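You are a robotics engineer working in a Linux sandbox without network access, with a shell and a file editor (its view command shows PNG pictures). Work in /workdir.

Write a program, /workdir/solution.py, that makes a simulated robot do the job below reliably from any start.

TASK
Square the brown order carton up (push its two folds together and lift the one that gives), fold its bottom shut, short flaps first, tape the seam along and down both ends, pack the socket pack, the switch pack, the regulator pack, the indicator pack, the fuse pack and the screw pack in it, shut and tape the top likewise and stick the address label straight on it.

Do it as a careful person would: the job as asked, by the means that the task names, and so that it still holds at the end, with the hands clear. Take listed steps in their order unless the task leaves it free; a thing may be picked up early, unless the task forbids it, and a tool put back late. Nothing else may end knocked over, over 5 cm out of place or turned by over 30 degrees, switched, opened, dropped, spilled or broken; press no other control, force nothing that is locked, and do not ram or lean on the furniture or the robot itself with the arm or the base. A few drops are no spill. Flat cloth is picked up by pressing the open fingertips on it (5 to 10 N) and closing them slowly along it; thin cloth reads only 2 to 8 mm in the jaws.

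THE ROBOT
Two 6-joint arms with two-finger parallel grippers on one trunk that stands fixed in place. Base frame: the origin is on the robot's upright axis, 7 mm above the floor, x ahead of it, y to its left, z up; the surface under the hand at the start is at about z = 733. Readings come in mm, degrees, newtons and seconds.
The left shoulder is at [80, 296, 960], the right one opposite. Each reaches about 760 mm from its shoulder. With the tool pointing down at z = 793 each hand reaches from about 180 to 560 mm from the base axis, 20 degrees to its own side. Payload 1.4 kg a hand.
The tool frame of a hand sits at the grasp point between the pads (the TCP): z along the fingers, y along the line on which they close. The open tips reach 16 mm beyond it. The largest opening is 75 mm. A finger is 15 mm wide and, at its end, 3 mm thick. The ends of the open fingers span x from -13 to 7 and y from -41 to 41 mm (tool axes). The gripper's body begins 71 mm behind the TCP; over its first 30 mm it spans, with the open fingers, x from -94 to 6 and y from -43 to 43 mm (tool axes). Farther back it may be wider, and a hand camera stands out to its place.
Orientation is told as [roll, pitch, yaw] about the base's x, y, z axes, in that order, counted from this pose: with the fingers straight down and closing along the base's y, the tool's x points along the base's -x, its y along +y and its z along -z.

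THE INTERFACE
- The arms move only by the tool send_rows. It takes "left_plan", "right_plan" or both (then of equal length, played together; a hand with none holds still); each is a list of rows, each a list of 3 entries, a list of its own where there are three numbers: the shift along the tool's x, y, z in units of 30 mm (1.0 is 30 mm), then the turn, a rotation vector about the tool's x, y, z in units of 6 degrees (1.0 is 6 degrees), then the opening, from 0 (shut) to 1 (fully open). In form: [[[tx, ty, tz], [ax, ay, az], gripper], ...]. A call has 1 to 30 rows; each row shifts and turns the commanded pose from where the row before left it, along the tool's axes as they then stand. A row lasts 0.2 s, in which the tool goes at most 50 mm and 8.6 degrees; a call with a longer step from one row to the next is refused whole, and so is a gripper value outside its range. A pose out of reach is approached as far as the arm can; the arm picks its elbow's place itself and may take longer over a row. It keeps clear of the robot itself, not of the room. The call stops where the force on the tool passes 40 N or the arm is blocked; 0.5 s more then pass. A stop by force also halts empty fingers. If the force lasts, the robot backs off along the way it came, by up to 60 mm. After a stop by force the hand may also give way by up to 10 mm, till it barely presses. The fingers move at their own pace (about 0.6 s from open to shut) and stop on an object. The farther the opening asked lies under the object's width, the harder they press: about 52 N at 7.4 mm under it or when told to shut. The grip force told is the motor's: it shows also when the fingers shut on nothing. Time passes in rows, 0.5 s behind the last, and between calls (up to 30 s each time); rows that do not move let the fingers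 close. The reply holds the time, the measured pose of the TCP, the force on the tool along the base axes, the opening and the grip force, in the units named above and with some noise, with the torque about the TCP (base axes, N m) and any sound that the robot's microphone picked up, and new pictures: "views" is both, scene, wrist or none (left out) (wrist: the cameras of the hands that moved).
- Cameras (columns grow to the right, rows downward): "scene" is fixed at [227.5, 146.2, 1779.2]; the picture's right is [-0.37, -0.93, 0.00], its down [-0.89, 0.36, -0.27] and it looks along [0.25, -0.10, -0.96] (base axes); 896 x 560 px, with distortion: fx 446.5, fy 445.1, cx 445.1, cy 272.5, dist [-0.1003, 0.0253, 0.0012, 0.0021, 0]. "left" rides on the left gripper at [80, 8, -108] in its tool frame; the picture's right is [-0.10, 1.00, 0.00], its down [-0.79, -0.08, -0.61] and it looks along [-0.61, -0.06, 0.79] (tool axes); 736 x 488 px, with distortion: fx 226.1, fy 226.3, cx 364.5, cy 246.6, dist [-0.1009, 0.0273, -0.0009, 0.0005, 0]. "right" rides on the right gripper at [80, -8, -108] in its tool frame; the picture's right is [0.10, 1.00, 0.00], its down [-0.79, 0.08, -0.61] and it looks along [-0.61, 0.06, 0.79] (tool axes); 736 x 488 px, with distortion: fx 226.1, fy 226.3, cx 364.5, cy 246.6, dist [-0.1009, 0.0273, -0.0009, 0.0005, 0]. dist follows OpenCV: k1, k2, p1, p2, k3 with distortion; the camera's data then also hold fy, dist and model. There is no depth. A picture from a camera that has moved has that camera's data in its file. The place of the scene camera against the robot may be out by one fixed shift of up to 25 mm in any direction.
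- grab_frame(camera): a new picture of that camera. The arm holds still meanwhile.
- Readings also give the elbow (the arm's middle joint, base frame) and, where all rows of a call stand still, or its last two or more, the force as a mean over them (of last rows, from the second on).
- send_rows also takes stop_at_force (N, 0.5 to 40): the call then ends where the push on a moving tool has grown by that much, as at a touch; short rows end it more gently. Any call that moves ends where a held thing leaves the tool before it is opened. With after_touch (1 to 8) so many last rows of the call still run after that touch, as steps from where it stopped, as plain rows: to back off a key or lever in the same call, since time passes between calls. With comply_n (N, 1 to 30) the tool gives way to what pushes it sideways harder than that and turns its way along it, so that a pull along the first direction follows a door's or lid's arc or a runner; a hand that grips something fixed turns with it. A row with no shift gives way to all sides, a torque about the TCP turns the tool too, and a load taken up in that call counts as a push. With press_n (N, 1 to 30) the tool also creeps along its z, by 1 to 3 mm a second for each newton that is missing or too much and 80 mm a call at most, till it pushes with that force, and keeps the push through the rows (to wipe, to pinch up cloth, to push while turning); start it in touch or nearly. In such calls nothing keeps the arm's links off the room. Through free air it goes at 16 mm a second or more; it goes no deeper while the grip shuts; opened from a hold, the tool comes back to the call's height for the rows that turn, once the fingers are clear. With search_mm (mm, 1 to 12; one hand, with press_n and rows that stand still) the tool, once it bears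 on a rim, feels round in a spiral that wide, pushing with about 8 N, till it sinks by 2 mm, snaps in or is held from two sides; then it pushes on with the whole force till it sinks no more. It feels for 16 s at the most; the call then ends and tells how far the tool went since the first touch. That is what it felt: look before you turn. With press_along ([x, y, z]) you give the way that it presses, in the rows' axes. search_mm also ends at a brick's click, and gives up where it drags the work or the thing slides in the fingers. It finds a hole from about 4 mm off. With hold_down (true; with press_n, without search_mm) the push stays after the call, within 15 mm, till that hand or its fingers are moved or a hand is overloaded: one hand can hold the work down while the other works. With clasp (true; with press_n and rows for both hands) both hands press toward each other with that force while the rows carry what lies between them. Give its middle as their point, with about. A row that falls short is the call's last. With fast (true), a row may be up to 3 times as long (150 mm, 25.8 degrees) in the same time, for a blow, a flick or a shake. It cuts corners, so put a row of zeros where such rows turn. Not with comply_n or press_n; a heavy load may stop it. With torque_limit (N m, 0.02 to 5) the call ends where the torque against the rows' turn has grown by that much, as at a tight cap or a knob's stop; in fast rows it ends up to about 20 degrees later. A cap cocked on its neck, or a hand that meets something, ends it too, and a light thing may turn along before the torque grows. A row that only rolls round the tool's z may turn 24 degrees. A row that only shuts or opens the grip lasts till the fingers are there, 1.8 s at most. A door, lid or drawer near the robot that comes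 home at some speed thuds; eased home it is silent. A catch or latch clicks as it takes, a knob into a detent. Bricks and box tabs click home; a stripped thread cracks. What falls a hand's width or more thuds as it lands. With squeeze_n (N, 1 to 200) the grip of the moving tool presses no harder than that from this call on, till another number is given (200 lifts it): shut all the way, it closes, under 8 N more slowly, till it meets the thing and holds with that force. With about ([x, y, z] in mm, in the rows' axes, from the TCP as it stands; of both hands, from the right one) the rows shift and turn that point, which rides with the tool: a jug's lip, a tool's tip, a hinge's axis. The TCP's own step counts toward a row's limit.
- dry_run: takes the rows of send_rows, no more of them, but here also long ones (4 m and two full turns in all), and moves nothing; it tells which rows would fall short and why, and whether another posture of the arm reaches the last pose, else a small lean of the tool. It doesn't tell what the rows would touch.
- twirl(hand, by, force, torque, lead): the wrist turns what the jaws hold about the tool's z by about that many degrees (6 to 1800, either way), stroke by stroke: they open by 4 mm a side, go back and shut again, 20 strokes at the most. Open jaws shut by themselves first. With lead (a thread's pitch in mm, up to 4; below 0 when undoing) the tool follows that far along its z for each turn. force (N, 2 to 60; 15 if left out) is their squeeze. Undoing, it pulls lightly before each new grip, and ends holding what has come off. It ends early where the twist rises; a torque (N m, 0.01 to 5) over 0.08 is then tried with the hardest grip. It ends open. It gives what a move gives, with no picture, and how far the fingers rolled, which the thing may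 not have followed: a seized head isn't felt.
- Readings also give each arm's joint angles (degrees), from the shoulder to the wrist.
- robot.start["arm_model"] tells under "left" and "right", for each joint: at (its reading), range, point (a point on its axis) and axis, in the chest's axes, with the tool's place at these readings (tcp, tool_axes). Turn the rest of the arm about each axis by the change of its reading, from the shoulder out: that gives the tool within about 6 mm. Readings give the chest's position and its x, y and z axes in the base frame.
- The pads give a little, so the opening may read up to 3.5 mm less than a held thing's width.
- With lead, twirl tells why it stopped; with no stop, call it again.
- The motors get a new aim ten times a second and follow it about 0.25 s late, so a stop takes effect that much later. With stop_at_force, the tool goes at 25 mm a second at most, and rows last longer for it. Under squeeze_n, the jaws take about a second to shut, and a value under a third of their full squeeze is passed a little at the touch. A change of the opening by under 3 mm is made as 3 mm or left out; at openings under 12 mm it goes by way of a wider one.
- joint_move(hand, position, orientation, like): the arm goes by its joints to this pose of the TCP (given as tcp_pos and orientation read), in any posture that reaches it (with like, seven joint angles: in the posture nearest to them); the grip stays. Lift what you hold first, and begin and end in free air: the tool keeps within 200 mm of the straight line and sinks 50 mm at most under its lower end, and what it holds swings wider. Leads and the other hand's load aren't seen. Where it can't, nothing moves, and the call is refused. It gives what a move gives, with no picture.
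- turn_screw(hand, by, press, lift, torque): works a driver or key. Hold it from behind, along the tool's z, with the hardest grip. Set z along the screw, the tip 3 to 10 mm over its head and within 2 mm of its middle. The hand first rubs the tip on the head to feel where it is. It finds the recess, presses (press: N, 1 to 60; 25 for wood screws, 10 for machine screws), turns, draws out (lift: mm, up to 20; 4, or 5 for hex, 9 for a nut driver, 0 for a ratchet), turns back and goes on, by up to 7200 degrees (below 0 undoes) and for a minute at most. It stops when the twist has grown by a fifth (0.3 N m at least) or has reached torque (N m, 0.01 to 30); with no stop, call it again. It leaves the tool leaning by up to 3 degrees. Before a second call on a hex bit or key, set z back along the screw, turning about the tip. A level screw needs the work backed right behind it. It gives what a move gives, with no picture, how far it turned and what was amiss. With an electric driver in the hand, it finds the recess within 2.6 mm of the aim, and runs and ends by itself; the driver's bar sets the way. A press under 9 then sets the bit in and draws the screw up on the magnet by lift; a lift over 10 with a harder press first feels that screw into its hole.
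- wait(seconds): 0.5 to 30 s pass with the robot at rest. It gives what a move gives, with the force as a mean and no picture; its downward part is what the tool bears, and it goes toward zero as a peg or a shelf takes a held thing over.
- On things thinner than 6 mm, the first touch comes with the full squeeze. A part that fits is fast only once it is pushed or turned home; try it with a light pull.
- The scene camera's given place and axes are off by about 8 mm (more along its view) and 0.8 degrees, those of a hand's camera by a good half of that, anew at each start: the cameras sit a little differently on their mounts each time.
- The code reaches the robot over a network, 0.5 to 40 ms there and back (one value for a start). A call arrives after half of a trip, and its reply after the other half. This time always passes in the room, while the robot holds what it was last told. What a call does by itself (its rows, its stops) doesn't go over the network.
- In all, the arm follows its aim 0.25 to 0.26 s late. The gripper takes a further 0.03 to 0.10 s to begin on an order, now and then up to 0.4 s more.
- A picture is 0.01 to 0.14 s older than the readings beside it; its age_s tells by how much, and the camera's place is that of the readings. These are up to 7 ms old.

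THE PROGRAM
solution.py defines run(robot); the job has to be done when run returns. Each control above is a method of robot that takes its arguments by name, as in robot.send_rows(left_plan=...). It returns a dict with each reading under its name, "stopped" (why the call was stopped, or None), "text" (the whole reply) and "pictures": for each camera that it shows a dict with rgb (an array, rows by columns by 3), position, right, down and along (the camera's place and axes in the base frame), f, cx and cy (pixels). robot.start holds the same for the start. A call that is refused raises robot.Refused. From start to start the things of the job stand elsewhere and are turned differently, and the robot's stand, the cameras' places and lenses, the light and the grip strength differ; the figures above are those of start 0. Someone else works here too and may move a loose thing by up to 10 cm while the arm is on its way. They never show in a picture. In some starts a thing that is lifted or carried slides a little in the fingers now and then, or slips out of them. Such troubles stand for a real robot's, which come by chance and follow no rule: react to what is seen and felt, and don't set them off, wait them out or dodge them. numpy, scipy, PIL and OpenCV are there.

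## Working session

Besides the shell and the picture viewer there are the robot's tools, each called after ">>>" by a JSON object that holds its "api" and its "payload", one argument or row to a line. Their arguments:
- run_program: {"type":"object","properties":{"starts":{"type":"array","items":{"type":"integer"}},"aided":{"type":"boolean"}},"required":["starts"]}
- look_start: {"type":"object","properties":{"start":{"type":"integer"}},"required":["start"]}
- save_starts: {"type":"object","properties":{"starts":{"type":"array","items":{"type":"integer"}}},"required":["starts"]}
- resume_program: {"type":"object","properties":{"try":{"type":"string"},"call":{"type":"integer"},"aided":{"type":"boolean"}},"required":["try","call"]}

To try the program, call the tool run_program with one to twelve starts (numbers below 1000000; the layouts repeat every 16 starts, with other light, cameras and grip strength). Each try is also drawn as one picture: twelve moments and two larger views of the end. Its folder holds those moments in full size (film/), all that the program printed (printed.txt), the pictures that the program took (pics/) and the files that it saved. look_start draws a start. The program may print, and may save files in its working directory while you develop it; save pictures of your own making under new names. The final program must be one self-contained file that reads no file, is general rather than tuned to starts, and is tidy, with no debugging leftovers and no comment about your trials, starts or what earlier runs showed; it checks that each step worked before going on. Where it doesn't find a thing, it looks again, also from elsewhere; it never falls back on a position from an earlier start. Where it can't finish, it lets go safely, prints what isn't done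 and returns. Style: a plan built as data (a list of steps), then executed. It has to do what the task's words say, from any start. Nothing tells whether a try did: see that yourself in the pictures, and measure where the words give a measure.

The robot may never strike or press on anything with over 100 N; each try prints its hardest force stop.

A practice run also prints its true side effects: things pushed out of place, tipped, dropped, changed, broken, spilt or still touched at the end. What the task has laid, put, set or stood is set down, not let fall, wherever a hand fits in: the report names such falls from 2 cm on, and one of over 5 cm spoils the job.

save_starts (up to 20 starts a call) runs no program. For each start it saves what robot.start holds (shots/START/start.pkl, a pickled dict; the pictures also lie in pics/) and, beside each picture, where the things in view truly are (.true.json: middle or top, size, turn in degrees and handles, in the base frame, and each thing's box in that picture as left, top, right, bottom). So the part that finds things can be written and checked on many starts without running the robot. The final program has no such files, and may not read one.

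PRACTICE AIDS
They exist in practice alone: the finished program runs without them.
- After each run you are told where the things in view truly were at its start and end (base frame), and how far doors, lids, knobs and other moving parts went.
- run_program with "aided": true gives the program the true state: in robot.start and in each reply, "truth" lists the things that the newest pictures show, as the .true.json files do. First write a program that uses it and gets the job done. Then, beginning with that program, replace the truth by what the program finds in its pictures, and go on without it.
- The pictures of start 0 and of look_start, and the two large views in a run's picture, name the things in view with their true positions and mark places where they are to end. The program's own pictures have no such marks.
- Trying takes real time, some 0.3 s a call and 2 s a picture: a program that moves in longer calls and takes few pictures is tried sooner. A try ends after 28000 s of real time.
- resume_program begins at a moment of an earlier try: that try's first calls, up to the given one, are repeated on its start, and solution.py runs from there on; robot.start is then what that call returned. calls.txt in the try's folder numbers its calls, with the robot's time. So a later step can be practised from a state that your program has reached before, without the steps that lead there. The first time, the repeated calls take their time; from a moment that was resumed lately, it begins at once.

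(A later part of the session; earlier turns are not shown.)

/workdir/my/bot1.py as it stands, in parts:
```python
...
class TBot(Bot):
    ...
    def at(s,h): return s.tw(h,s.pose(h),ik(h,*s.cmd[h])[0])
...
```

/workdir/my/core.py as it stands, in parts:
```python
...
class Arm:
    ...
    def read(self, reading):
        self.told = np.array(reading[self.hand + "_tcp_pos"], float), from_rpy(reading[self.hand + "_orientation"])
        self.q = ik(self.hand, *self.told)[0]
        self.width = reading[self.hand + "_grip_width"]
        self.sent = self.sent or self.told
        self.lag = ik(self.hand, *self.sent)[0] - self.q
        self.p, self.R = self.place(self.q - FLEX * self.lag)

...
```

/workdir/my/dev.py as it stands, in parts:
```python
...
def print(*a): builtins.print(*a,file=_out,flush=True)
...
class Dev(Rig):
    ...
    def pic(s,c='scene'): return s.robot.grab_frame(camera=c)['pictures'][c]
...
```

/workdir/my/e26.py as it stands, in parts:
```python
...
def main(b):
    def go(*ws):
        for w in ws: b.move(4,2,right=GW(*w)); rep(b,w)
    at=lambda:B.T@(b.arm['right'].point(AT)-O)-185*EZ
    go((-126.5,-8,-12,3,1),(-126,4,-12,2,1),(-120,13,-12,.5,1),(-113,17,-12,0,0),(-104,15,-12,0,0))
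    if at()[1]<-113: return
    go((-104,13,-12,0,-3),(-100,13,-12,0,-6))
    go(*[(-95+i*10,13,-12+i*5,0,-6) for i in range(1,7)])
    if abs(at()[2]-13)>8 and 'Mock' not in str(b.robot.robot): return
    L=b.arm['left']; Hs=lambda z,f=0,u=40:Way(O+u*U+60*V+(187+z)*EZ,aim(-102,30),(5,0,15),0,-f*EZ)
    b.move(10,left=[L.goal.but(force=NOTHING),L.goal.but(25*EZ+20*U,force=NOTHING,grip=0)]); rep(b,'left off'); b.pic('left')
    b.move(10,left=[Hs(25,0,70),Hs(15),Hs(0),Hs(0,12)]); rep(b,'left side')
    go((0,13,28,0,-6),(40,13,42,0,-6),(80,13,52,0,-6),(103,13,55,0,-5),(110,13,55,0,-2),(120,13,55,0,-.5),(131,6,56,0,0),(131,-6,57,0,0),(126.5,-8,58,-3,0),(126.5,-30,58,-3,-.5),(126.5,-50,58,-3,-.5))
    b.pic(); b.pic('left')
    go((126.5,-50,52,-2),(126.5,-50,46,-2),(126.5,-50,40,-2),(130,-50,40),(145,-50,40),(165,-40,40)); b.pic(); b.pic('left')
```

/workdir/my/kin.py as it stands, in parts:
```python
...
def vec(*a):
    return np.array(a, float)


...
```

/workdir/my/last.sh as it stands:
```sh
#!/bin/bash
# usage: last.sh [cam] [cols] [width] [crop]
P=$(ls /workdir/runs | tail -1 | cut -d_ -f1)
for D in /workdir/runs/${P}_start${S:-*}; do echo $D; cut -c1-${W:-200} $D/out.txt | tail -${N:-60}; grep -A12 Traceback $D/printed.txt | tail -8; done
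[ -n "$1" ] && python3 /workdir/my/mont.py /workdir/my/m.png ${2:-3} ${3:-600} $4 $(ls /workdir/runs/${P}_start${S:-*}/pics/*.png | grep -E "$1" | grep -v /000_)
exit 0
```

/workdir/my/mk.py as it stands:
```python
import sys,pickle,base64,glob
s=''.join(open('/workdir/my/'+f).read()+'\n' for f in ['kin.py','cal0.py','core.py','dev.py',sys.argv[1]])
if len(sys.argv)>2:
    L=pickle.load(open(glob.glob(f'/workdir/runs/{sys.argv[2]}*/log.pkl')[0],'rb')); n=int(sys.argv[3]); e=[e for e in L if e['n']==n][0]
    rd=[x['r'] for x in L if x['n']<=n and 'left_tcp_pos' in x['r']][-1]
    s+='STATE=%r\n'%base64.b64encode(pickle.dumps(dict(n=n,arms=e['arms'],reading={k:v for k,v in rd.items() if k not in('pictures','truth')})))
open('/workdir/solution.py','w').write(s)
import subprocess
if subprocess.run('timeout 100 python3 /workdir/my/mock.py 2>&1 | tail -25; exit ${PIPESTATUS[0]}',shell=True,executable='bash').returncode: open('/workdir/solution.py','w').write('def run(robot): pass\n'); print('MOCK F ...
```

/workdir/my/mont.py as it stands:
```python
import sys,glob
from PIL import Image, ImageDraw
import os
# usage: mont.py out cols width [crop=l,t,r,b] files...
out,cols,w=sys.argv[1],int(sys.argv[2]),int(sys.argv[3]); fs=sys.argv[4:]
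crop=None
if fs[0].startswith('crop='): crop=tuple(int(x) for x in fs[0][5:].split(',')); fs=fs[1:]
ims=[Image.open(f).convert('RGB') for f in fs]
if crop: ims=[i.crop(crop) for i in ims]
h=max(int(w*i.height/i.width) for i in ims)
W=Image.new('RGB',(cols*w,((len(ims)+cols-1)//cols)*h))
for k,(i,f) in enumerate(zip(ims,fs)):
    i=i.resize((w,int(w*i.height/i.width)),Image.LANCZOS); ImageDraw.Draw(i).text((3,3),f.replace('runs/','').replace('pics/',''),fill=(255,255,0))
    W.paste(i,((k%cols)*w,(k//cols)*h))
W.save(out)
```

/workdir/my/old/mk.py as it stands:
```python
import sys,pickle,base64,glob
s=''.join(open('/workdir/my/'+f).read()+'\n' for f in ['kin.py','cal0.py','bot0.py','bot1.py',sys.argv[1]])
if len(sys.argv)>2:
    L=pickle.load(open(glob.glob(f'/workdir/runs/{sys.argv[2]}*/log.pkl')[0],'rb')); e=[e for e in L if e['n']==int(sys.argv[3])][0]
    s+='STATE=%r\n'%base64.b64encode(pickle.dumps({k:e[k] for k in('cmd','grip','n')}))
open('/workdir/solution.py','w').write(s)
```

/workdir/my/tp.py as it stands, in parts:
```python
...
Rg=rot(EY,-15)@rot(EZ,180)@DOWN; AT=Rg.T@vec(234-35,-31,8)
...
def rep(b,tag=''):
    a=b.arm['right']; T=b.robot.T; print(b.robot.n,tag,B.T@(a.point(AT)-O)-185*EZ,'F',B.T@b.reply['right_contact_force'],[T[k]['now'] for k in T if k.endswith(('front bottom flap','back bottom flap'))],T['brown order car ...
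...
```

>>> {"api": "resume_program", "payload": {
  "try": "050_start10",
  "call": 151,
  "aided": true
}}

```text
start 10: the program ran to its end; ended at 298 s after 13 calls; force stops 0; side effects: do carton back bottom is still touched; do carton front bottom is still touched; do gun is still touched; picture: runs/051_start10/film.png
truly, at the start (base frame, mm): brown order carton middle [489.0, 69.0, 736.0], turned -88.0 degrees; socket pack middle [602.0, 272.0, 756.0], turned 158.0 degrees; brown order carton inside top [442.0, 67.0, 813.0], turned -88.0 degrees; switch pack middle [410.0, 289.0, 756.0], turned -162.0 degrees; regulator pack middle [705.0, 265.0, 755.0], turned -99.0 degrees; indicator pack middle [496.0, 355.0, 748.0], turned 168.0 degrees; fuse pack middle [696.0, 123.0, 750.0], turned -18.0 degrees; screw pack middle [704.0, 338.0, 749.0], turned 59.0 degrees; address label middle [525.0, -463.0, 810.0], turned -125.0 degrees; brown order carton back bottom flap middle [404.0, -84.0, 745.0], turned to 0.0 degrees (shut 90.0, open 0.0); brown order carton front bottom flap middle [397.0, 65.0, 736.0], turned to 0.0 degrees (shut 90.0, open 0.0); brown order carton right bottom flap middle [409.0, -119.0, 739.0], turned to -0.0 degrees (shut 90.0, open 0.0); brown order carton left bottom flap middle [400.0, 101.0, 743.0], turned to 0.0 degrees (shut 90.0, open 0.0); brown order carton back wall middle [495.0, -81.0, 745.0], turned to 178.0 degrees (shut 90.0, open 0.0); brown order carton left wall middle [487.0, 104.0, 743.0], turned to 2.0 degrees (shut 90.0, open 0.0); brown order carton back top flap middle [586.0, -77.0, 745.0], turned to 0.0 degrees (shut 90.0, open 0.0)
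truly, at the end (base frame, mm): brown order carton middle [375.0, -80.0, 863.0], turned -43.0 degrees; socket pack middle [602.0, 272.0, 756.0], turned 158.0 degrees; brown order carton inside top [428.0, -24.0, 911.0], turned -43.0 degrees; switch pack middle [410.0, 289.0, 756.0], turned -162.0 degrees; regulator pack middle [705.0, 265.0, 755.0], turned -99.0 degrees; indicator pack middle [496.0, 355.0, 748.0], turned 168.0 degrees; fuse pack middle [696.0, 123.0, 750.0], turned -18.0 degrees; screw pack middle [704.0, 338.0, 749.0], turned 59.0 degrees; address label middle [525.0, -463.0, 810.0], turned -125.0 degrees; brown order carton left bottom flap middle [375.0, 23.0, 907.0], turned to 98.9 degrees (shut 90.0, open 0.0); brown order carton left wall middle [349.0, 51.0, 863.0], turned to 87.4 degrees (shut 90.0, open 0.0); brown order carton front bottom flap middle [401.0, -52.0, 916.0], turned to 90.5 degrees (shut 90.0, open 0.0); brown order carton back bottom flap middle [459.0, -1.0, 916.0], turned to 90.5 degrees (shut 90.0, open 0.0); red tape gun middle [468.0, -53.0, 1081.0], turned -34.0 degrees; brown order carton back wall middle [485.0, 27.0, 863.0], turned to 92.6 degrees (shut 90.0, open 0.0); brown order carton right bottom flap middle [485.0, -76.0, 909.0], turned to 96.0 degrees (shut 90.0, open 0.0)
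truly, parts that move: brown order carton back bottom flap turns from 90 (shut) to 0 (open) degrees: 0 at the start, 0 to 90.5 on the way, 90.5 at the end; brown order carton front bottom flap turns from 90 (shut) to 0 (open) degrees: 0 at the start, 0 to 90.5 on the way, 90.5 at the end; brown order carton right bottom flap turns from 90 (shut) to 0 (open) degrees: -0 at the start, -0 to 99 on the way, 96 at the end; brown order carton left bottom flap turns from 90 (shut) to 0 (open) degrees: 0 at the start, 0 to 99.4 on the way, 98.9 at the end; brown order carton back wall turns from 90 (shut) to 0 (open) degrees: 178 at the start, 92.6 to 178 on the way, 92.6 at the end; brown order carton left wall turns from 90 (shut) to 0 (open) degrees: 2 at the start, 2 to 87.4 on the way, 87.4 at the end; brown order carton back top flap turns from 90 (shut) to 0 (open) degrees: 0 at the start, 0 to 2 on the way, 1 at the end; brown order carton right wall turns from 90 (shut) to 0 (open) degrees: 87.4 at the start, 87.4 to 87.4 on the way, 87.4 at the end
```

```bash
cd /workdir/my; N=80 ./last.sh '(1[89]|2.)._' 3 600
```

```text
/workdir/runs/051_start10
152 (-126.5, -8, -12, 3, 1) [   2.2 -131.7   -3.5] F [-0.2 -3.5 -4.2] [90.5, 90.5] [375.0, -80.0, 863.0]
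153 (-126, 4, -12, 2, 1) [   3.  -131.2    7.9] F [-1.1 -0.9 -5.3] [90.5, 90.5] [375.0, -80.0, 863.0]
154 (-120, 13, -12, 0.5, 1) [   5.3 -123.1   20. ] F [ 0.2 -1.3 -4.5] [90.5, 90.5] [375.0, -80.0, 863.0]
155 (-113, 17, -12, 0, 0) [   4.5 -118.3   23.2] F [ 1.5 -3.1 -1.3] [90.5, 90.5] [375.0, -80.0, 863.0]
156 (-104, 15, -12, 0, 0) [   5.6 -104.3   24.9] F [ 3.1 -4.1 -0.4] [90.5, 90.5] [375.0, -80.0, 863.0]
  >> 157 ['heard: rip']
157 (-104, 13, -12, 0, -3) [   7.5 -104.4   25. ] F [ 2.3 -3.3  2. ] [90.5, 90.5] [375.0, -80.0, 863.0]
158 (-100, 13, -12, 0, -6) [   8.7 -104.6   25.5] F [ 0.3 -2.1  4. ] [90.5, 90.5] [375.0, -80.0, 863.0]
159 (-85, 13, -7, 0, -6) [  10.  -100.    25.9] F [ 1.  -2.6  5.1] [90.5, 90.5] [375.0, -80.0, 863.0]
160 (-75, 13, -2, 0, -6) [ 12.2 -91.9  26.1] F [ 0.8 -2.4  4.5] [90.5, 90.5] [375.0, -80.0, 863.0]
161 (-65, 13, 3, 0, -6) [ 12.4 -81.3  26.4] F [ 1.6 -3.   3.8] [90.5, 90.5] [375.0, -80.0, 863.0]
162 (-55, 13, 8, 0, -6) [ 11.2 -69.5  26.3] F [ 1.6 -1.9  2.7] [90.5, 90.5] [375.0, -80.0, 863.0]
163 (-45, 13, 13, 0, -6) [ 10.6 -57.9  26.5] F [-0.1 -2.1  4. ] [90.5, 90.5] [375.0, -80.0, 863.0]
164 (-35, 13, 18, 0, -6) [  9.1 -44.6  26.3] F [ 2.4 -1.4  3.4] [90.5, 90.5] [375.0, -80.0, 863.0]ls: cannot access '/workdir/runs/051_start*/pics/*.png': No such file or directory
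Traceback (most recent call last):
  File "/workdir/my/mont.py", line 7, in <module>
    if fs[0].startswith('crop='): crop=tuple(int(x) for x in fs[0][5:].split(',')); fs=fs[1:]
       ~~^^^
IndexError: list index out of range
```

```bash
cd /workdir/my; cat >> tp.py <<'E'
def regun(b):
    global AT
    if 'Mock' in str(b.robot.robot): return
    b.pic('right'); a=b.arm['right']; d=Rg@a.R.T@(vec(*b.robot.T['red tape gun']['centre'])-a.p); print('gun centre in hand',d,Rg@a.R.T@(vec(*b.robot.T['red tape gun']['handles'][0])-a.p))
    AT=Rg.T@(d+vec(139,-50,0))
E
python3 - <<'E'
s=open('e26.py').read(); s=s[s.index('GUNIN=1'):]
i=s.index("    go((-126.5,-8"); j=s.index("    if abs(at()")
open('e27.py','w').write(open('tp.py').read()+s[:i]+"    regun(b); rep(b)\n"+s[j:].replace("(0,13,28,0,-6),(40,13,42,0,-6),(80,13,52,0,-6),(103,13,55,0,-5),(110,13,55,0,-2),(120,13,55,0,-.5),(131,6,56,0,0),(131,-6,57,0,0),(126.5,-8,58,-3,0),(126.5,-30,58,-3,-.5),(126.5,-50,58,-3,-.5)","(0,13,28,1.5,-6),(40,13,42,1.5,-6),(80,13,52,1.5,-6),(103,13,55,1.5,-5),(110,13,55,1.5,-2),(120,13,55,1.5,-.5),(131,6,56,1.5,0),(131,-8,57,1,-1),(126.5,-12,58,-3,-1.5),(126.5,-30,58,-3,-1.5),(126.5,-50,58,-3,-1.5)"))
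E
python3 mk.py e27.py 051 164
```

```text
  mock call 7 body 160 hands 4
  mock call 8 body 168 hands 0
  mock call 9 body 165 hands 0
  mock call 19 body 143 hands 5
```

>>> {"api": "resume_program", "payload": {
  "try": "051_start10",
  "call": 164,
  "aided": true
}}

```text
start 10: the program ran to its end; ended at 340 s after 25 calls; force stops 0; side effects: do carton back bottom is still touched; do gun is still touched; picture: runs/052_start10/film.png
truly, at the start (base frame, mm): brown order carton middle [489.0, 69.0, 736.0], turned -88.0 degrees; socket pack middle [602.0, 272.0, 756.0], turned 158.0 degrees; brown order carton inside top [442.0, 67.0, 813.0], turned -88.0 degrees; switch pack middle [410.0, 289.0, 756.0], turned -162.0 degrees; regulator pack middle [705.0, 265.0, 755.0], turned -99.0 degrees; indicator pack middle [496.0, 355.0, 748.0], turned 168.0 degrees; fuse pack middle [696.0, 123.0, 750.0], turned -18.0 degrees; screw pack middle [704.0, 338.0, 749.0], turned 59.0 degrees; address label middle [525.0, -463.0, 810.0], turned -125.0 degrees; brown order carton back bottom flap middle [404.0, -84.0, 745.0], turned to 0.0 degrees (shut 90.0, open 0.0); brown order carton front bottom flap middle [397.0, 65.0, 736.0], turned to 0.0 degrees (shut 90.0, open 0.0); brown order carton right bottom flap middle [409.0, -119.0, 739.0], turned to -0.0 degrees (shut 90.0, open 0.0); brown order carton left bottom flap middle [400.0, 101.0, 743.0], turned to 0.0 degrees (shut 90.0, open 0.0); brown order carton back wall middle [495.0, -81.0, 745.0], turned to 178.0 degrees (shut 90.0, open 0.0); brown order carton left wall middle [487.0, 104.0, 743.0], turned to 2.0 degrees (shut 90.0, open 0.0); brown order carton back top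 flap middle [586.0, -77.0, 745.0], turned to 0.0 degrees (shut 90.0, open 0.0)
truly, at the end (base frame, mm): brown order carton middle [375.0, -81.0, 863.0], turned -43.0 degrees; socket pack middle [602.0, 272.0, 756.0], turned 158.0 degrees; switch pack middle [410.0, 289.0, 756.0], turned -162.0 degrees; regulator pack middle [705.0, 265.0, 755.0], turned -99.0 degrees; indicator pack middle [496.0, 355.0, 748.0], turned 168.0 degrees; fuse pack middle [696.0, 123.0, 750.0], turned -18.0 degrees; screw pack middle [704.0, 338.0, 749.0], turned 59.0 degrees; address label middle [525.0, -463.0, 810.0], turned -125.0 degrees; brown order carton back bottom flap middle [459.0, -1.0, 916.0], turned to 90.5 degrees (shut 90.0, open 0.0); brown order carton left bottom flap middle [375.0, 23.0, 907.0], turned to 98.9 degrees (shut 90.0, open 0.0); brown order carton back wall middle [485.0, 26.0, 863.0], turned to 92.6 degrees (shut 90.0, open 0.0); red tape gun middle [294.0, 108.0, 1026.0], turned -41.0 degrees; brown order carton left wall middle [349.0, 50.0, 863.0], turned to 87.4 degrees (shut 90.0, open 0.0); brown order carton front bottom flap middle [401.0, -53.0, 916.0], turned to 90.5 degrees (shut 90.0, open 0.0); brown order carton right bottom flap middle [484.0, -77.0, 909.0], turned to 96.0 degrees (shut 90.0, open 0.0); brown order carton back top flap middle [485.0, 26.0, 772.0], turned to 0.3 degrees (shut 90.0, open 0.0)
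truly, parts that move: brown order carton back bottom flap turns from 90 (shut) to 0 (open) degrees: 0 at the start, 0 to 90.5 on the way, 90.5 at the end; brown order carton front bottom flap turns from 90 (shut) to 0 (open) degrees: 0 at the start, 0 to 90.5 on the way, 90.5 at the end; brown order carton right bottom flap turns from 90 (shut) to 0 (open) degrees: -0 at the start, -0 to 96 on the way, 96 at the end; brown order carton left bottom flap turns from 90 (shut) to 0 (open) degrees: 0 at the start, 0 to 98.9 on the way, 98.9 at the end; brown order carton back wall turns from 90 (shut) to 0 (open) degrees: 178 at the start, 92.6 to 178 on the way, 92.6 at the end; brown order carton left wall turns from 90 (shut) to 0 (open) degrees: 2 at the start, 2 to 87.4 on the way, 87.4 at the end; brown order carton back top flap turns from 90 (shut) to 0 (open) degrees: 0 at the start, 0 to 0.7 on the way, 0.3 at the end
```

```bash
cd /workdir/my; N=80 ./last.sh '(19|2.)._' 3 600
```

```text
/workdir/runs/052_start10
gun centre in hand [64.9 -7.5  7. ] [-26.2 -33.3   9.4]
165  [ 12.6 -33.7  14.9] F [ 4.2 -0.   2.3] [90.5, 90.5] [375.0, -80.0, 863.0]
166 left off [ 11.1 -21.2  12.7] F [ 2.4 -1.6  2.9] [90.1, 90.5] [375.0, -80.0, 863.0]
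168 left side [ 11.2 -20.8  12.7] F [ 2.4 -1.   2.5] [90.1, 90.5] [375.0, -80.0, 863.0]
  >> 169 ['heard: snap']
169 (0, 13, 28, 1.5, -6) [ 9.8 21.5 10.1] F [3.1 0.1 0.7] [89.7, 90.5] [374.0, -81.0, 863.0]
  >> 170 ['heard: rip, rip']
170 (40, 13, 42, 1.5, -6) [ 0.2 54.4  3.3] F [-1.  -0.4  1.4] [90.5, 90.5] [374.0, -81.0, 863.0]
  >> 171 ['heard: rip, rip']
171 (80, 13, 52, 1.5, -6) [ 3.4 96.7 -0.4] F [-2.8 -2.6  0. ] [90.5, 90.5] [374.0, -81.0, 863.0]
  >> 172 ['heard: rip, rip']
172 (103, 13, 55, 1.5, -5) [  5.2 121.1  -1.4] F [-2.2 -1.9 -1.8] [90.5, 90.5] [374.0, -81.0, 863.0]
173 (110, 13, 55, 1.5, -2) [  6.8 132.1  -0.8] F [-1.7 -2.9 -3.8] [90.5, 90.5] [374.0, -81.0, 863.0]
174 (120, 13, 55, 1.5, -0.5) [ -0.4 132.4   3.1] F [-3.2 -2.9 -5.5] [90.5, 90.5] [374.0, -81.0, 863.0]
  >> 175 ['the left upper arm leant on something, up to 6 N']
175 (131, 6, 56, 1.5, 0) [ -5.3 130.3   7.5] F [-6.1 -5.4 -5.8] [90.5, 90.4] [374.0, -81.0, 863.0]
  >> 176 ['the left upper arm leant on something, up to 7 N']
176 (131, -8, 57, 1, -1) [  0.8 135.5   3.6] F [-3.4 -3.1 -1.1] [90.5, 90.4] [374.0, -81.0, 863.0]
  >> 177 ['the left upper arm leant on something, up to 6 N']
177 (126.5, -12, 58, -3, -1.5) [-13.5 104.1  -3.7] F [ 0.3 -0.2 -3.4] [90.5, 90.4] [374.0, -81.0, 863.0]
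  >> 178 ['heard: rip']
178 (126.5, -30, 58, -3, -1.5) [-16.9  94.   -4.3] F [ 0.4 -0.   0.3] [90.5, 90.4] [374.0, -81.0, 863.0]
  >> 179 ['heard: rip']
179 (126.5, -50, 58, -3, -1.5) [-18.   85.   -4.9] F [-0.2  0.2  3.2] [90.5, 90.4] [374.0, -81.0, 863.0]
182 (126.5, -50, 52, -2) [-14.7  79.2  -3.5] F [0.8 0.8 0.4] [90.5, 90.4] [374.0, -81.0, 863.0]
183 (126.5, -50, 46, -2) [-10.1  76.9  -1.3] F [0.7 1.3 4. ] [90.5, 90.4] [375.0, -81.0, 863.0]
  >> 184 ['heard: rip']
184 (126.5, -50, 40, -2) [-2.5 76.2  1.7] F [1.3 0.4 3. ] [90.5, 90.4] [375.0, -80.0, 863.0]
185 (130, -50, 40) [10.6 98.3  3.8] F [-3.6 -1.9  2. ] [90.5, 90.4] [375.0, -80.0, 863.0]
186 (145, -50, 40) [ 13.8 115.6   4.3] F [-3.3 -3.2  2.5] [90.5, 90.5] [375.0, -80.0, 863.0]
187 (165, -40, 40) [  4.5 165.4 -34.9] F [-2.2 -2.1 -4.8] [90.5, 90.5] [375.0, -81.0, 863.0]
```

```bash
cd /workdir; ls; ls my; wc -l my/kin.py my/core.py my/dev.py my/tp.py my/mk.py my/mock.py; cat my/kin.py my/core.py
```

```text
my
pics
runs
shots
solution.py
start0
all16.png
an1.py
an10.py
an11.py
an12.py
an13.py
an14.py
an15.py
an16.py
an2.py
an3.py
an4.py
an5.py
an6.py
an6b.py
an7.py
an8.py
an9.py
board.png
bot0.py
bot1.py
cal0.py
cam.py
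core.py
dev.py
e0.py
e1.py
e10.py
e11.py
e12.py
e13.py
e14.py
e15.py
e16.py
e17.py
e18.py
e19.py
e2.py
e20.py
e21.py
e22.py
e23.py
e24.py
e25.py
e26.py
e27.py
e3.py
e4.py
e5.py
e6.py
e7.py
e8.py
e9.py
kin.py
last.sh
lay.py
m.png
m10.pkl
m2.pkl
m2.png
m5.pkl
mk.py
mock.py
mont.py
o10.txt
o2.txt
o5.txt
old
ortho16.png
tp.py
   99 my/kin.py
  161 my/core.py
   64 my/dev.py
   24 my/tp.py
    9 my/mk.py
   42 my/mock.py
  399 total
import math
import numpy as np
from scipy.spatial.transform import Rotation

SIDE = {"left": 1.0, "right": -1.0}
Q_MIN = np.array([-148.0, -88.0, 2.0, -88.0, 2.0, -118.0])
Q_MAX = np.array([173.0, 118.0, 175.0, 88.0, 178.0, 118.0])
UPPER, FORE, FORE_BEND, WRIST, HAND, CRANK = 264.0, 252.24, math.radians(13.76), 74.0, 166.3, 44.0
DOWN = np.diag([-1.0, 1.0, -1.0])
EX, EY, EZ = np.eye(3)


def vec(*a):
    return np.array(a, float)


def unit(v):
    v = np.asarray(v, float)
    return v / max(np.linalg.norm(v), 1e-9)


def rot(axis, deg):
    return Rotation.from_rotvec(unit(axis) * math.radians(deg)).as_matrix()


def rotvec(R):
    return np.degrees(Rotation.from_matrix(R).as_rotvec())


def from_rotvec(v):
    return Rotation.from_rotvec(np.radians(v)).as_matrix()


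def from_rpy(rpy):
    return Rotation.from_euler("xyz", rpy, degrees=True).as_matrix() @ DOWN


def to_rpy(R):
    return Rotation.from_matrix(R @ DOWN).as_euler("xyz", degrees=True)


def tool(z, x):
    z = unit(z)
    y = unit(np.cross(z, x))
    return np.column_stack([np.cross(y, z), y, z])


def fk(hand, q, full=False):
    s = SIDE[hand]
    q1, q2, q3, q4, q5, q6 = np.radians(q)
    a = -s * q1
    r, n = vec(math.cos(a), math.sin(a), 0), vec(-math.sin(a), math.cos(a), 0)
    way = lambda t: r * math.sin(t) + EZ * math.cos(t)
    sh = vec(60, 300 * s, 960) + 20 * r
    el = sh + UPPER * way(q2)
    j4 = el + FORE * way(q2 + q3 - FORE_BEND)
    d = way(q2 + q3 + q4)
    w = j4 + WRIST * d
    b = q5 - math.pi / 2
    z = d * math.cos(b) + n * math.sin(b) * s
    x0 = np.cross(n, d)
    y0 = np.cross(z, x0)
    c = -s * q6
    x = x0 * math.cos(c) + y0 * math.sin(c)
    R = np.column_stack([x, np.cross(z, x), z])
    p = w + HAND * z + CRANK * x
    return (p, R, [sh, el, j4, w]) if full else (p, R)


def ik(hand, p, R):
    s = SIDE[hand]
    x, z = R[:, 0], R[:, 2]
    w = p - HAND * z - CRANK * x - vec(60, 300 * s, 960)
    a = math.atan2(w[1], w[0])
    r, n = vec(math.cos(a), math.sin(a), 0), vec(-math.sin(a), math.cos(a), 0)
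    t = math.atan2(z @ r, z[2]) % (2 * math.pi)
    d = r * math.sin(t) + EZ * math.cos(t)
    q5 = math.pi / 2 + s * math.asin(max(-1, min(1, z @ n)))
    x0 = np.cross(n, d)
    q6 = -s * math.atan2(x @ np.cross(z, x0), x @ x0)
    u, v = w @ r - 20 - WRIST * math.sin(t), w[2] - WRIST * math.cos(t)
    L = math.hypot(u, v)
    c = (L * L - UPPER ** 2 - FORE ** 2) / (2 * UPPER * FORE)
    e = math.acos(max(-1, min(1, c)))
    q2 = math.atan2(u, v) - math.atan2(FORE * math.sin(e), UPPER + FORE * math.cos(e))
    q3 = e + FORE_BEND
    q = np.degrees([-s * a, q2, q3, t - q2 - q3, q5, q6])
    margin = min((q - Q_MIN).min(), (Q_MAX - q).min(), UPPER + FORE - L)
    return q, margin


def gravity(hand, q):
    p, R, (sh, el, j4, w) = fk(hand, q, True)
    s = SIDE[hand]
    a = math.radians(-s * q[0])
    n = vec(-math.sin(a), math.cos(a), 0)
    axes = [(sh, EZ), (sh, n), (el, n), (j4, n), (w, s * np.cross(unit(w - j4), n)), (w, -s * R[:, 2])]
    masses = [(1, 1.47, (sh + el) / 2), (2, .98, (el + j4) / 2), (3, .47, (j4 + w) / 2), (4, .4, w + R[:, 2] * 25), (5, .7, w + R[:, 2] * 75)]
    return np.array([sum(np.cross(x - o, -EZ * m * 9.81e-3) @ a for k, m, x in masses if k >= j) for j, (o, a) in enumerate(axes)])
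HANDS = ("left", "right")
TIP = vec(0, 0, 15)
STIFFNESS = np.radians([80, 80, 80, 10, 10, 10])
FRICTION = vec(.28, .62, .56, .5, .45, .4)
FLEX = vec(.04, .04, .04, .1, .1, .1)
NOTHING = np.zeros(3)


def joint_torques(hand, q, force, at):
    p, R, (sh, el, j4, w) = fk(hand, q, True)
    s = SIDE[hand]
    a = math.radians(-s * q[0])
    n = vec(-math.sin(a), math.cos(a), 0)
    origins = np.array([sh - 20 * vec(n[1], -n[0], 0), sh, el, j4, w, w])
    axes = np.array([-s * EZ, n, n, n, s * np.cross(unit(w - j4), n), -s * R[:, 2]])
    return (np.cross(p + R @ at - origins, force) * axes).sum(1) / 1000


class Way:
    def __init__(self, point, R, at=NOTHING, grip=None, force=NOTHING):
        self.R, self.at, self.grip, self.force = R, np.array(at, float), grip, np.array(force, float)
        self.point = np.array(point, float)
        self.p = self.point - R @ self.at

    def but(self, shift=NOTHING, **changes):
        return Way(**{**dict(point=self.point + shift, R=self.R, at=self.at, grip=self.grip, force=self.force), **changes})

    def toward(self, other, t):
        start = self.p + self.R @ other.at
        R = from_rotvec(rotvec(other.R @ self.R.T) * t) @ self.R
        return Way(start + (other.point - start) * t, R, other.at, other.grip, self.force + (other.force - self.force) * t)


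def angle(R, S):
    return float(np.linalg.norm(rotvec(R @ S.T)))


class Arm:
    def __init__(self, hand, reading):
        self.hand = hand
        self.offset, self.sag, self.base, self.mount = np.zeros((4, 6))
        self.load = (0.0, NOTHING)
        self.lead = np.zeros(6)
        self.sent = None
        self.read(reading)
        self.grip = min(1.0, self.width / 75)
        self.rest()

    def read(self, reading):
        self.told = np.array(reading[self.hand + "_tcp_pos"], float), from_rpy(reading[self.hand + "_orientation"])
        self.q = ik(self.hand, *self.told)[0]
        self.width = reading[self.hand + "_grip_width"]
        self.sent = self.sent or self.told
        self.lag = ik(self.hand, *self.sent)[0] - self.q
        self.p, self.R = self.place(self.q - FLEX * self.lag)

    def rest(self):
        self.p, self.R = self.place(self.q - FLEX * self.lag)
        self.goal = Way(self.p, self.R)
        self.q_goal = self.q.copy()

    def place(self, q):
        p, R = fk(self.hand, q + self.offset + self.sag * gravity(self.hand, q))
        foot, B = vec(60, 300 * SIDE[self.hand], 900), from_rotvec(self.base[3:])
        return foot + self.base[:3] + B @ (p - foot), B @ R

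    def joints(self, way):
        foot, B = vec(60, 300 * SIDE[self.hand], 900), from_rotvec(self.base[3:])
        q, margin = ik(self.hand, foot + B.T @ (way.p - foot - self.base[:3]), B.T @ way.R)
        q = q - self.offset
        return q - self.sag * gravity(self.hand, q)

    def strain(self, q, way):
        torque = joint_torques(self.hand, q, way.force, way.at) + joint_torques(self.hand, q, EZ * self.load[0], self.load[1])
        return torque / STIFFNESS * (1 + FLEX)

    def point(self, at=TIP):
        return self.p + self.R @ at

    def aims(self, ways):
        aims, worst = [ik(self.hand, *self.sent)[0]], (0,)
        for way in ways:
            q = self.joints(way)
            self.lead = np.clip(self.lead + 3 * (q - self.q_goal), -FRICTION, FRICTION)
            self.q_goal, self.goal = q, way
            aim = q + self.strain(q, way) + self.lead
            aims.append(np.clip(aim, Q_MIN + vec(0, 0, 20, 0, 2, 0), Q_MAX))
            worst = max(worst, (abs(aims[-1] - aim).max(), tuple(aim.round()), tuple(way.point.round())))  #DEV
        if worst[0] > .5: print('  !limit', self.hand, *map(np.array, worst[1:]))  #DEV
        return aims

    def stride(self, qa, qb):
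        (p, R), (r, S) = fk(self.hand, qa), fk(self.hand, qb)
        return max(np.linalg.norm(p - r) / 46, angle(R, S) / 8)

    def row(self, q, grip):
        (p0, R0), (p, R) = self.sent, fk(self.hand, q)
        self.sent = p, R
        self.grip = self.grip if grip is None else grip
        return [(R0.T @ (p - p0) / 30).tolist(), (rotvec(R0.T @ R) / 6).tolist(), float(self.grip)]

    def steps(self, a, b, speed, turn):
        strain = self.strain(self.joints(b), b) - self.strain(self.joints(a), a)
        far = max(np.linalg.norm(b.p - a.p), np.linalg.norm(b.point - a.p - a.R @ b.at))
        return max(1, math.ceil(max(far / speed, angle(a.R, b.R) / turn) + abs(strain * vec(3, 3, 3, 1, 1, 1)).max() / 3))

    def swing(self, a, b, speed, turn):
        qa, qb = self.joints(a), self.joints(b)
        poses = [self.place(qa + (qb - qa) * i / 12) for i in range(13)]
        pace = max(max(np.linalg.norm(u[0] - v[0]) / speed, angle(u[1], v[1]) / turn) for u, v in zip(poses, poses[1:]))
        n = max(1, math.ceil(12 * pace))
        ways = [Way(*self.place(qa + (qb - qa) * i / n), grip=b.grip) for i in range(1, n + 1)]
        return ways[:-1] + [b.but(ways[-1].p - b.p)]


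class Rig:
    def __init__(self, robot):
        self.robot = robot
        self.reply = robot.start
        self.arm = {hand: Arm(hand, robot.start) for hand in HANDS}

    def take(self, reply):
        self.reply = reply
        for arm in self.arm.values():
            arm.read(reply)

    def play(self, paths, **options):
        n = max(map(len, paths.values()))
        paths = {hand: (path + path[-1:] * n)[:n] for hand, path in paths.items()}
        aims = {hand: self.arm[hand].aims(path) for hand, path in paths.items()}
        beats = []
        for i in range(n):
            stride = max(self.arm[hand].stride(q[i], q[i + 1]) for hand, q in aims.items())
            parts = 1 if stride < 1 else math.ceil(1.3 * stride)
            beats += [(i, (k + 1) / parts) for k in range(parts)]
        for first in range(0, len(beats), 30):
            plans = {hand + "_plan": [self.arm[hand].row(q[i] + (q[i + 1] - q[i]) * t, paths[hand][i].grip) for i, t in beats[first:first + 30]] for hand, q in aims.items()}
            self.take(self.robot.send_rows(**plans, **options))
            if self.reply["stopped"]:
                for hand in HANDS:
                    self.arm[hand].sent = self.arm[hand].told
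                    self.arm[hand].read(self.reply)
                    self.arm[hand].rest()
                return False
        return True

    def move(self, speed=30, turn=6, options={}, **routes):
        routes = {hand: [self.arm[hand].goal] + (route if isinstance(route, list) else [route]) for hand, route in routes.items()}
        paths = {hand: [] for hand in routes}
        for i in range(1, max(map(len, routes.values()))):
            legs = {hand: (route[min(i - 1, len(route) - 1)], route[min(i, len(route) - 1)]) for hand, route in routes.items()}
            n = max(self.arm[hand].steps(a, b, speed, turn) for hand, (a, b) in legs.items())
            for hand, (a, b) in legs.items():
                paths[hand] += [a.toward(b, (k + 1) / n) for k in range(n)]
        return self.play(paths, **options)

    def swing(self, speed=36, turn=6.5, **targets):
        return self.play({hand: self.arm[hand].swing(self.arm[hand].goal, way, speed, turn) for hand, way in targets.items()})

    def jaws(self, rows=4, options={}, **grips):
        return self.play({hand: [self.arm[hand].goal.but(grip=grip)] * rows for hand, grip in grips.items()}, **options)
```

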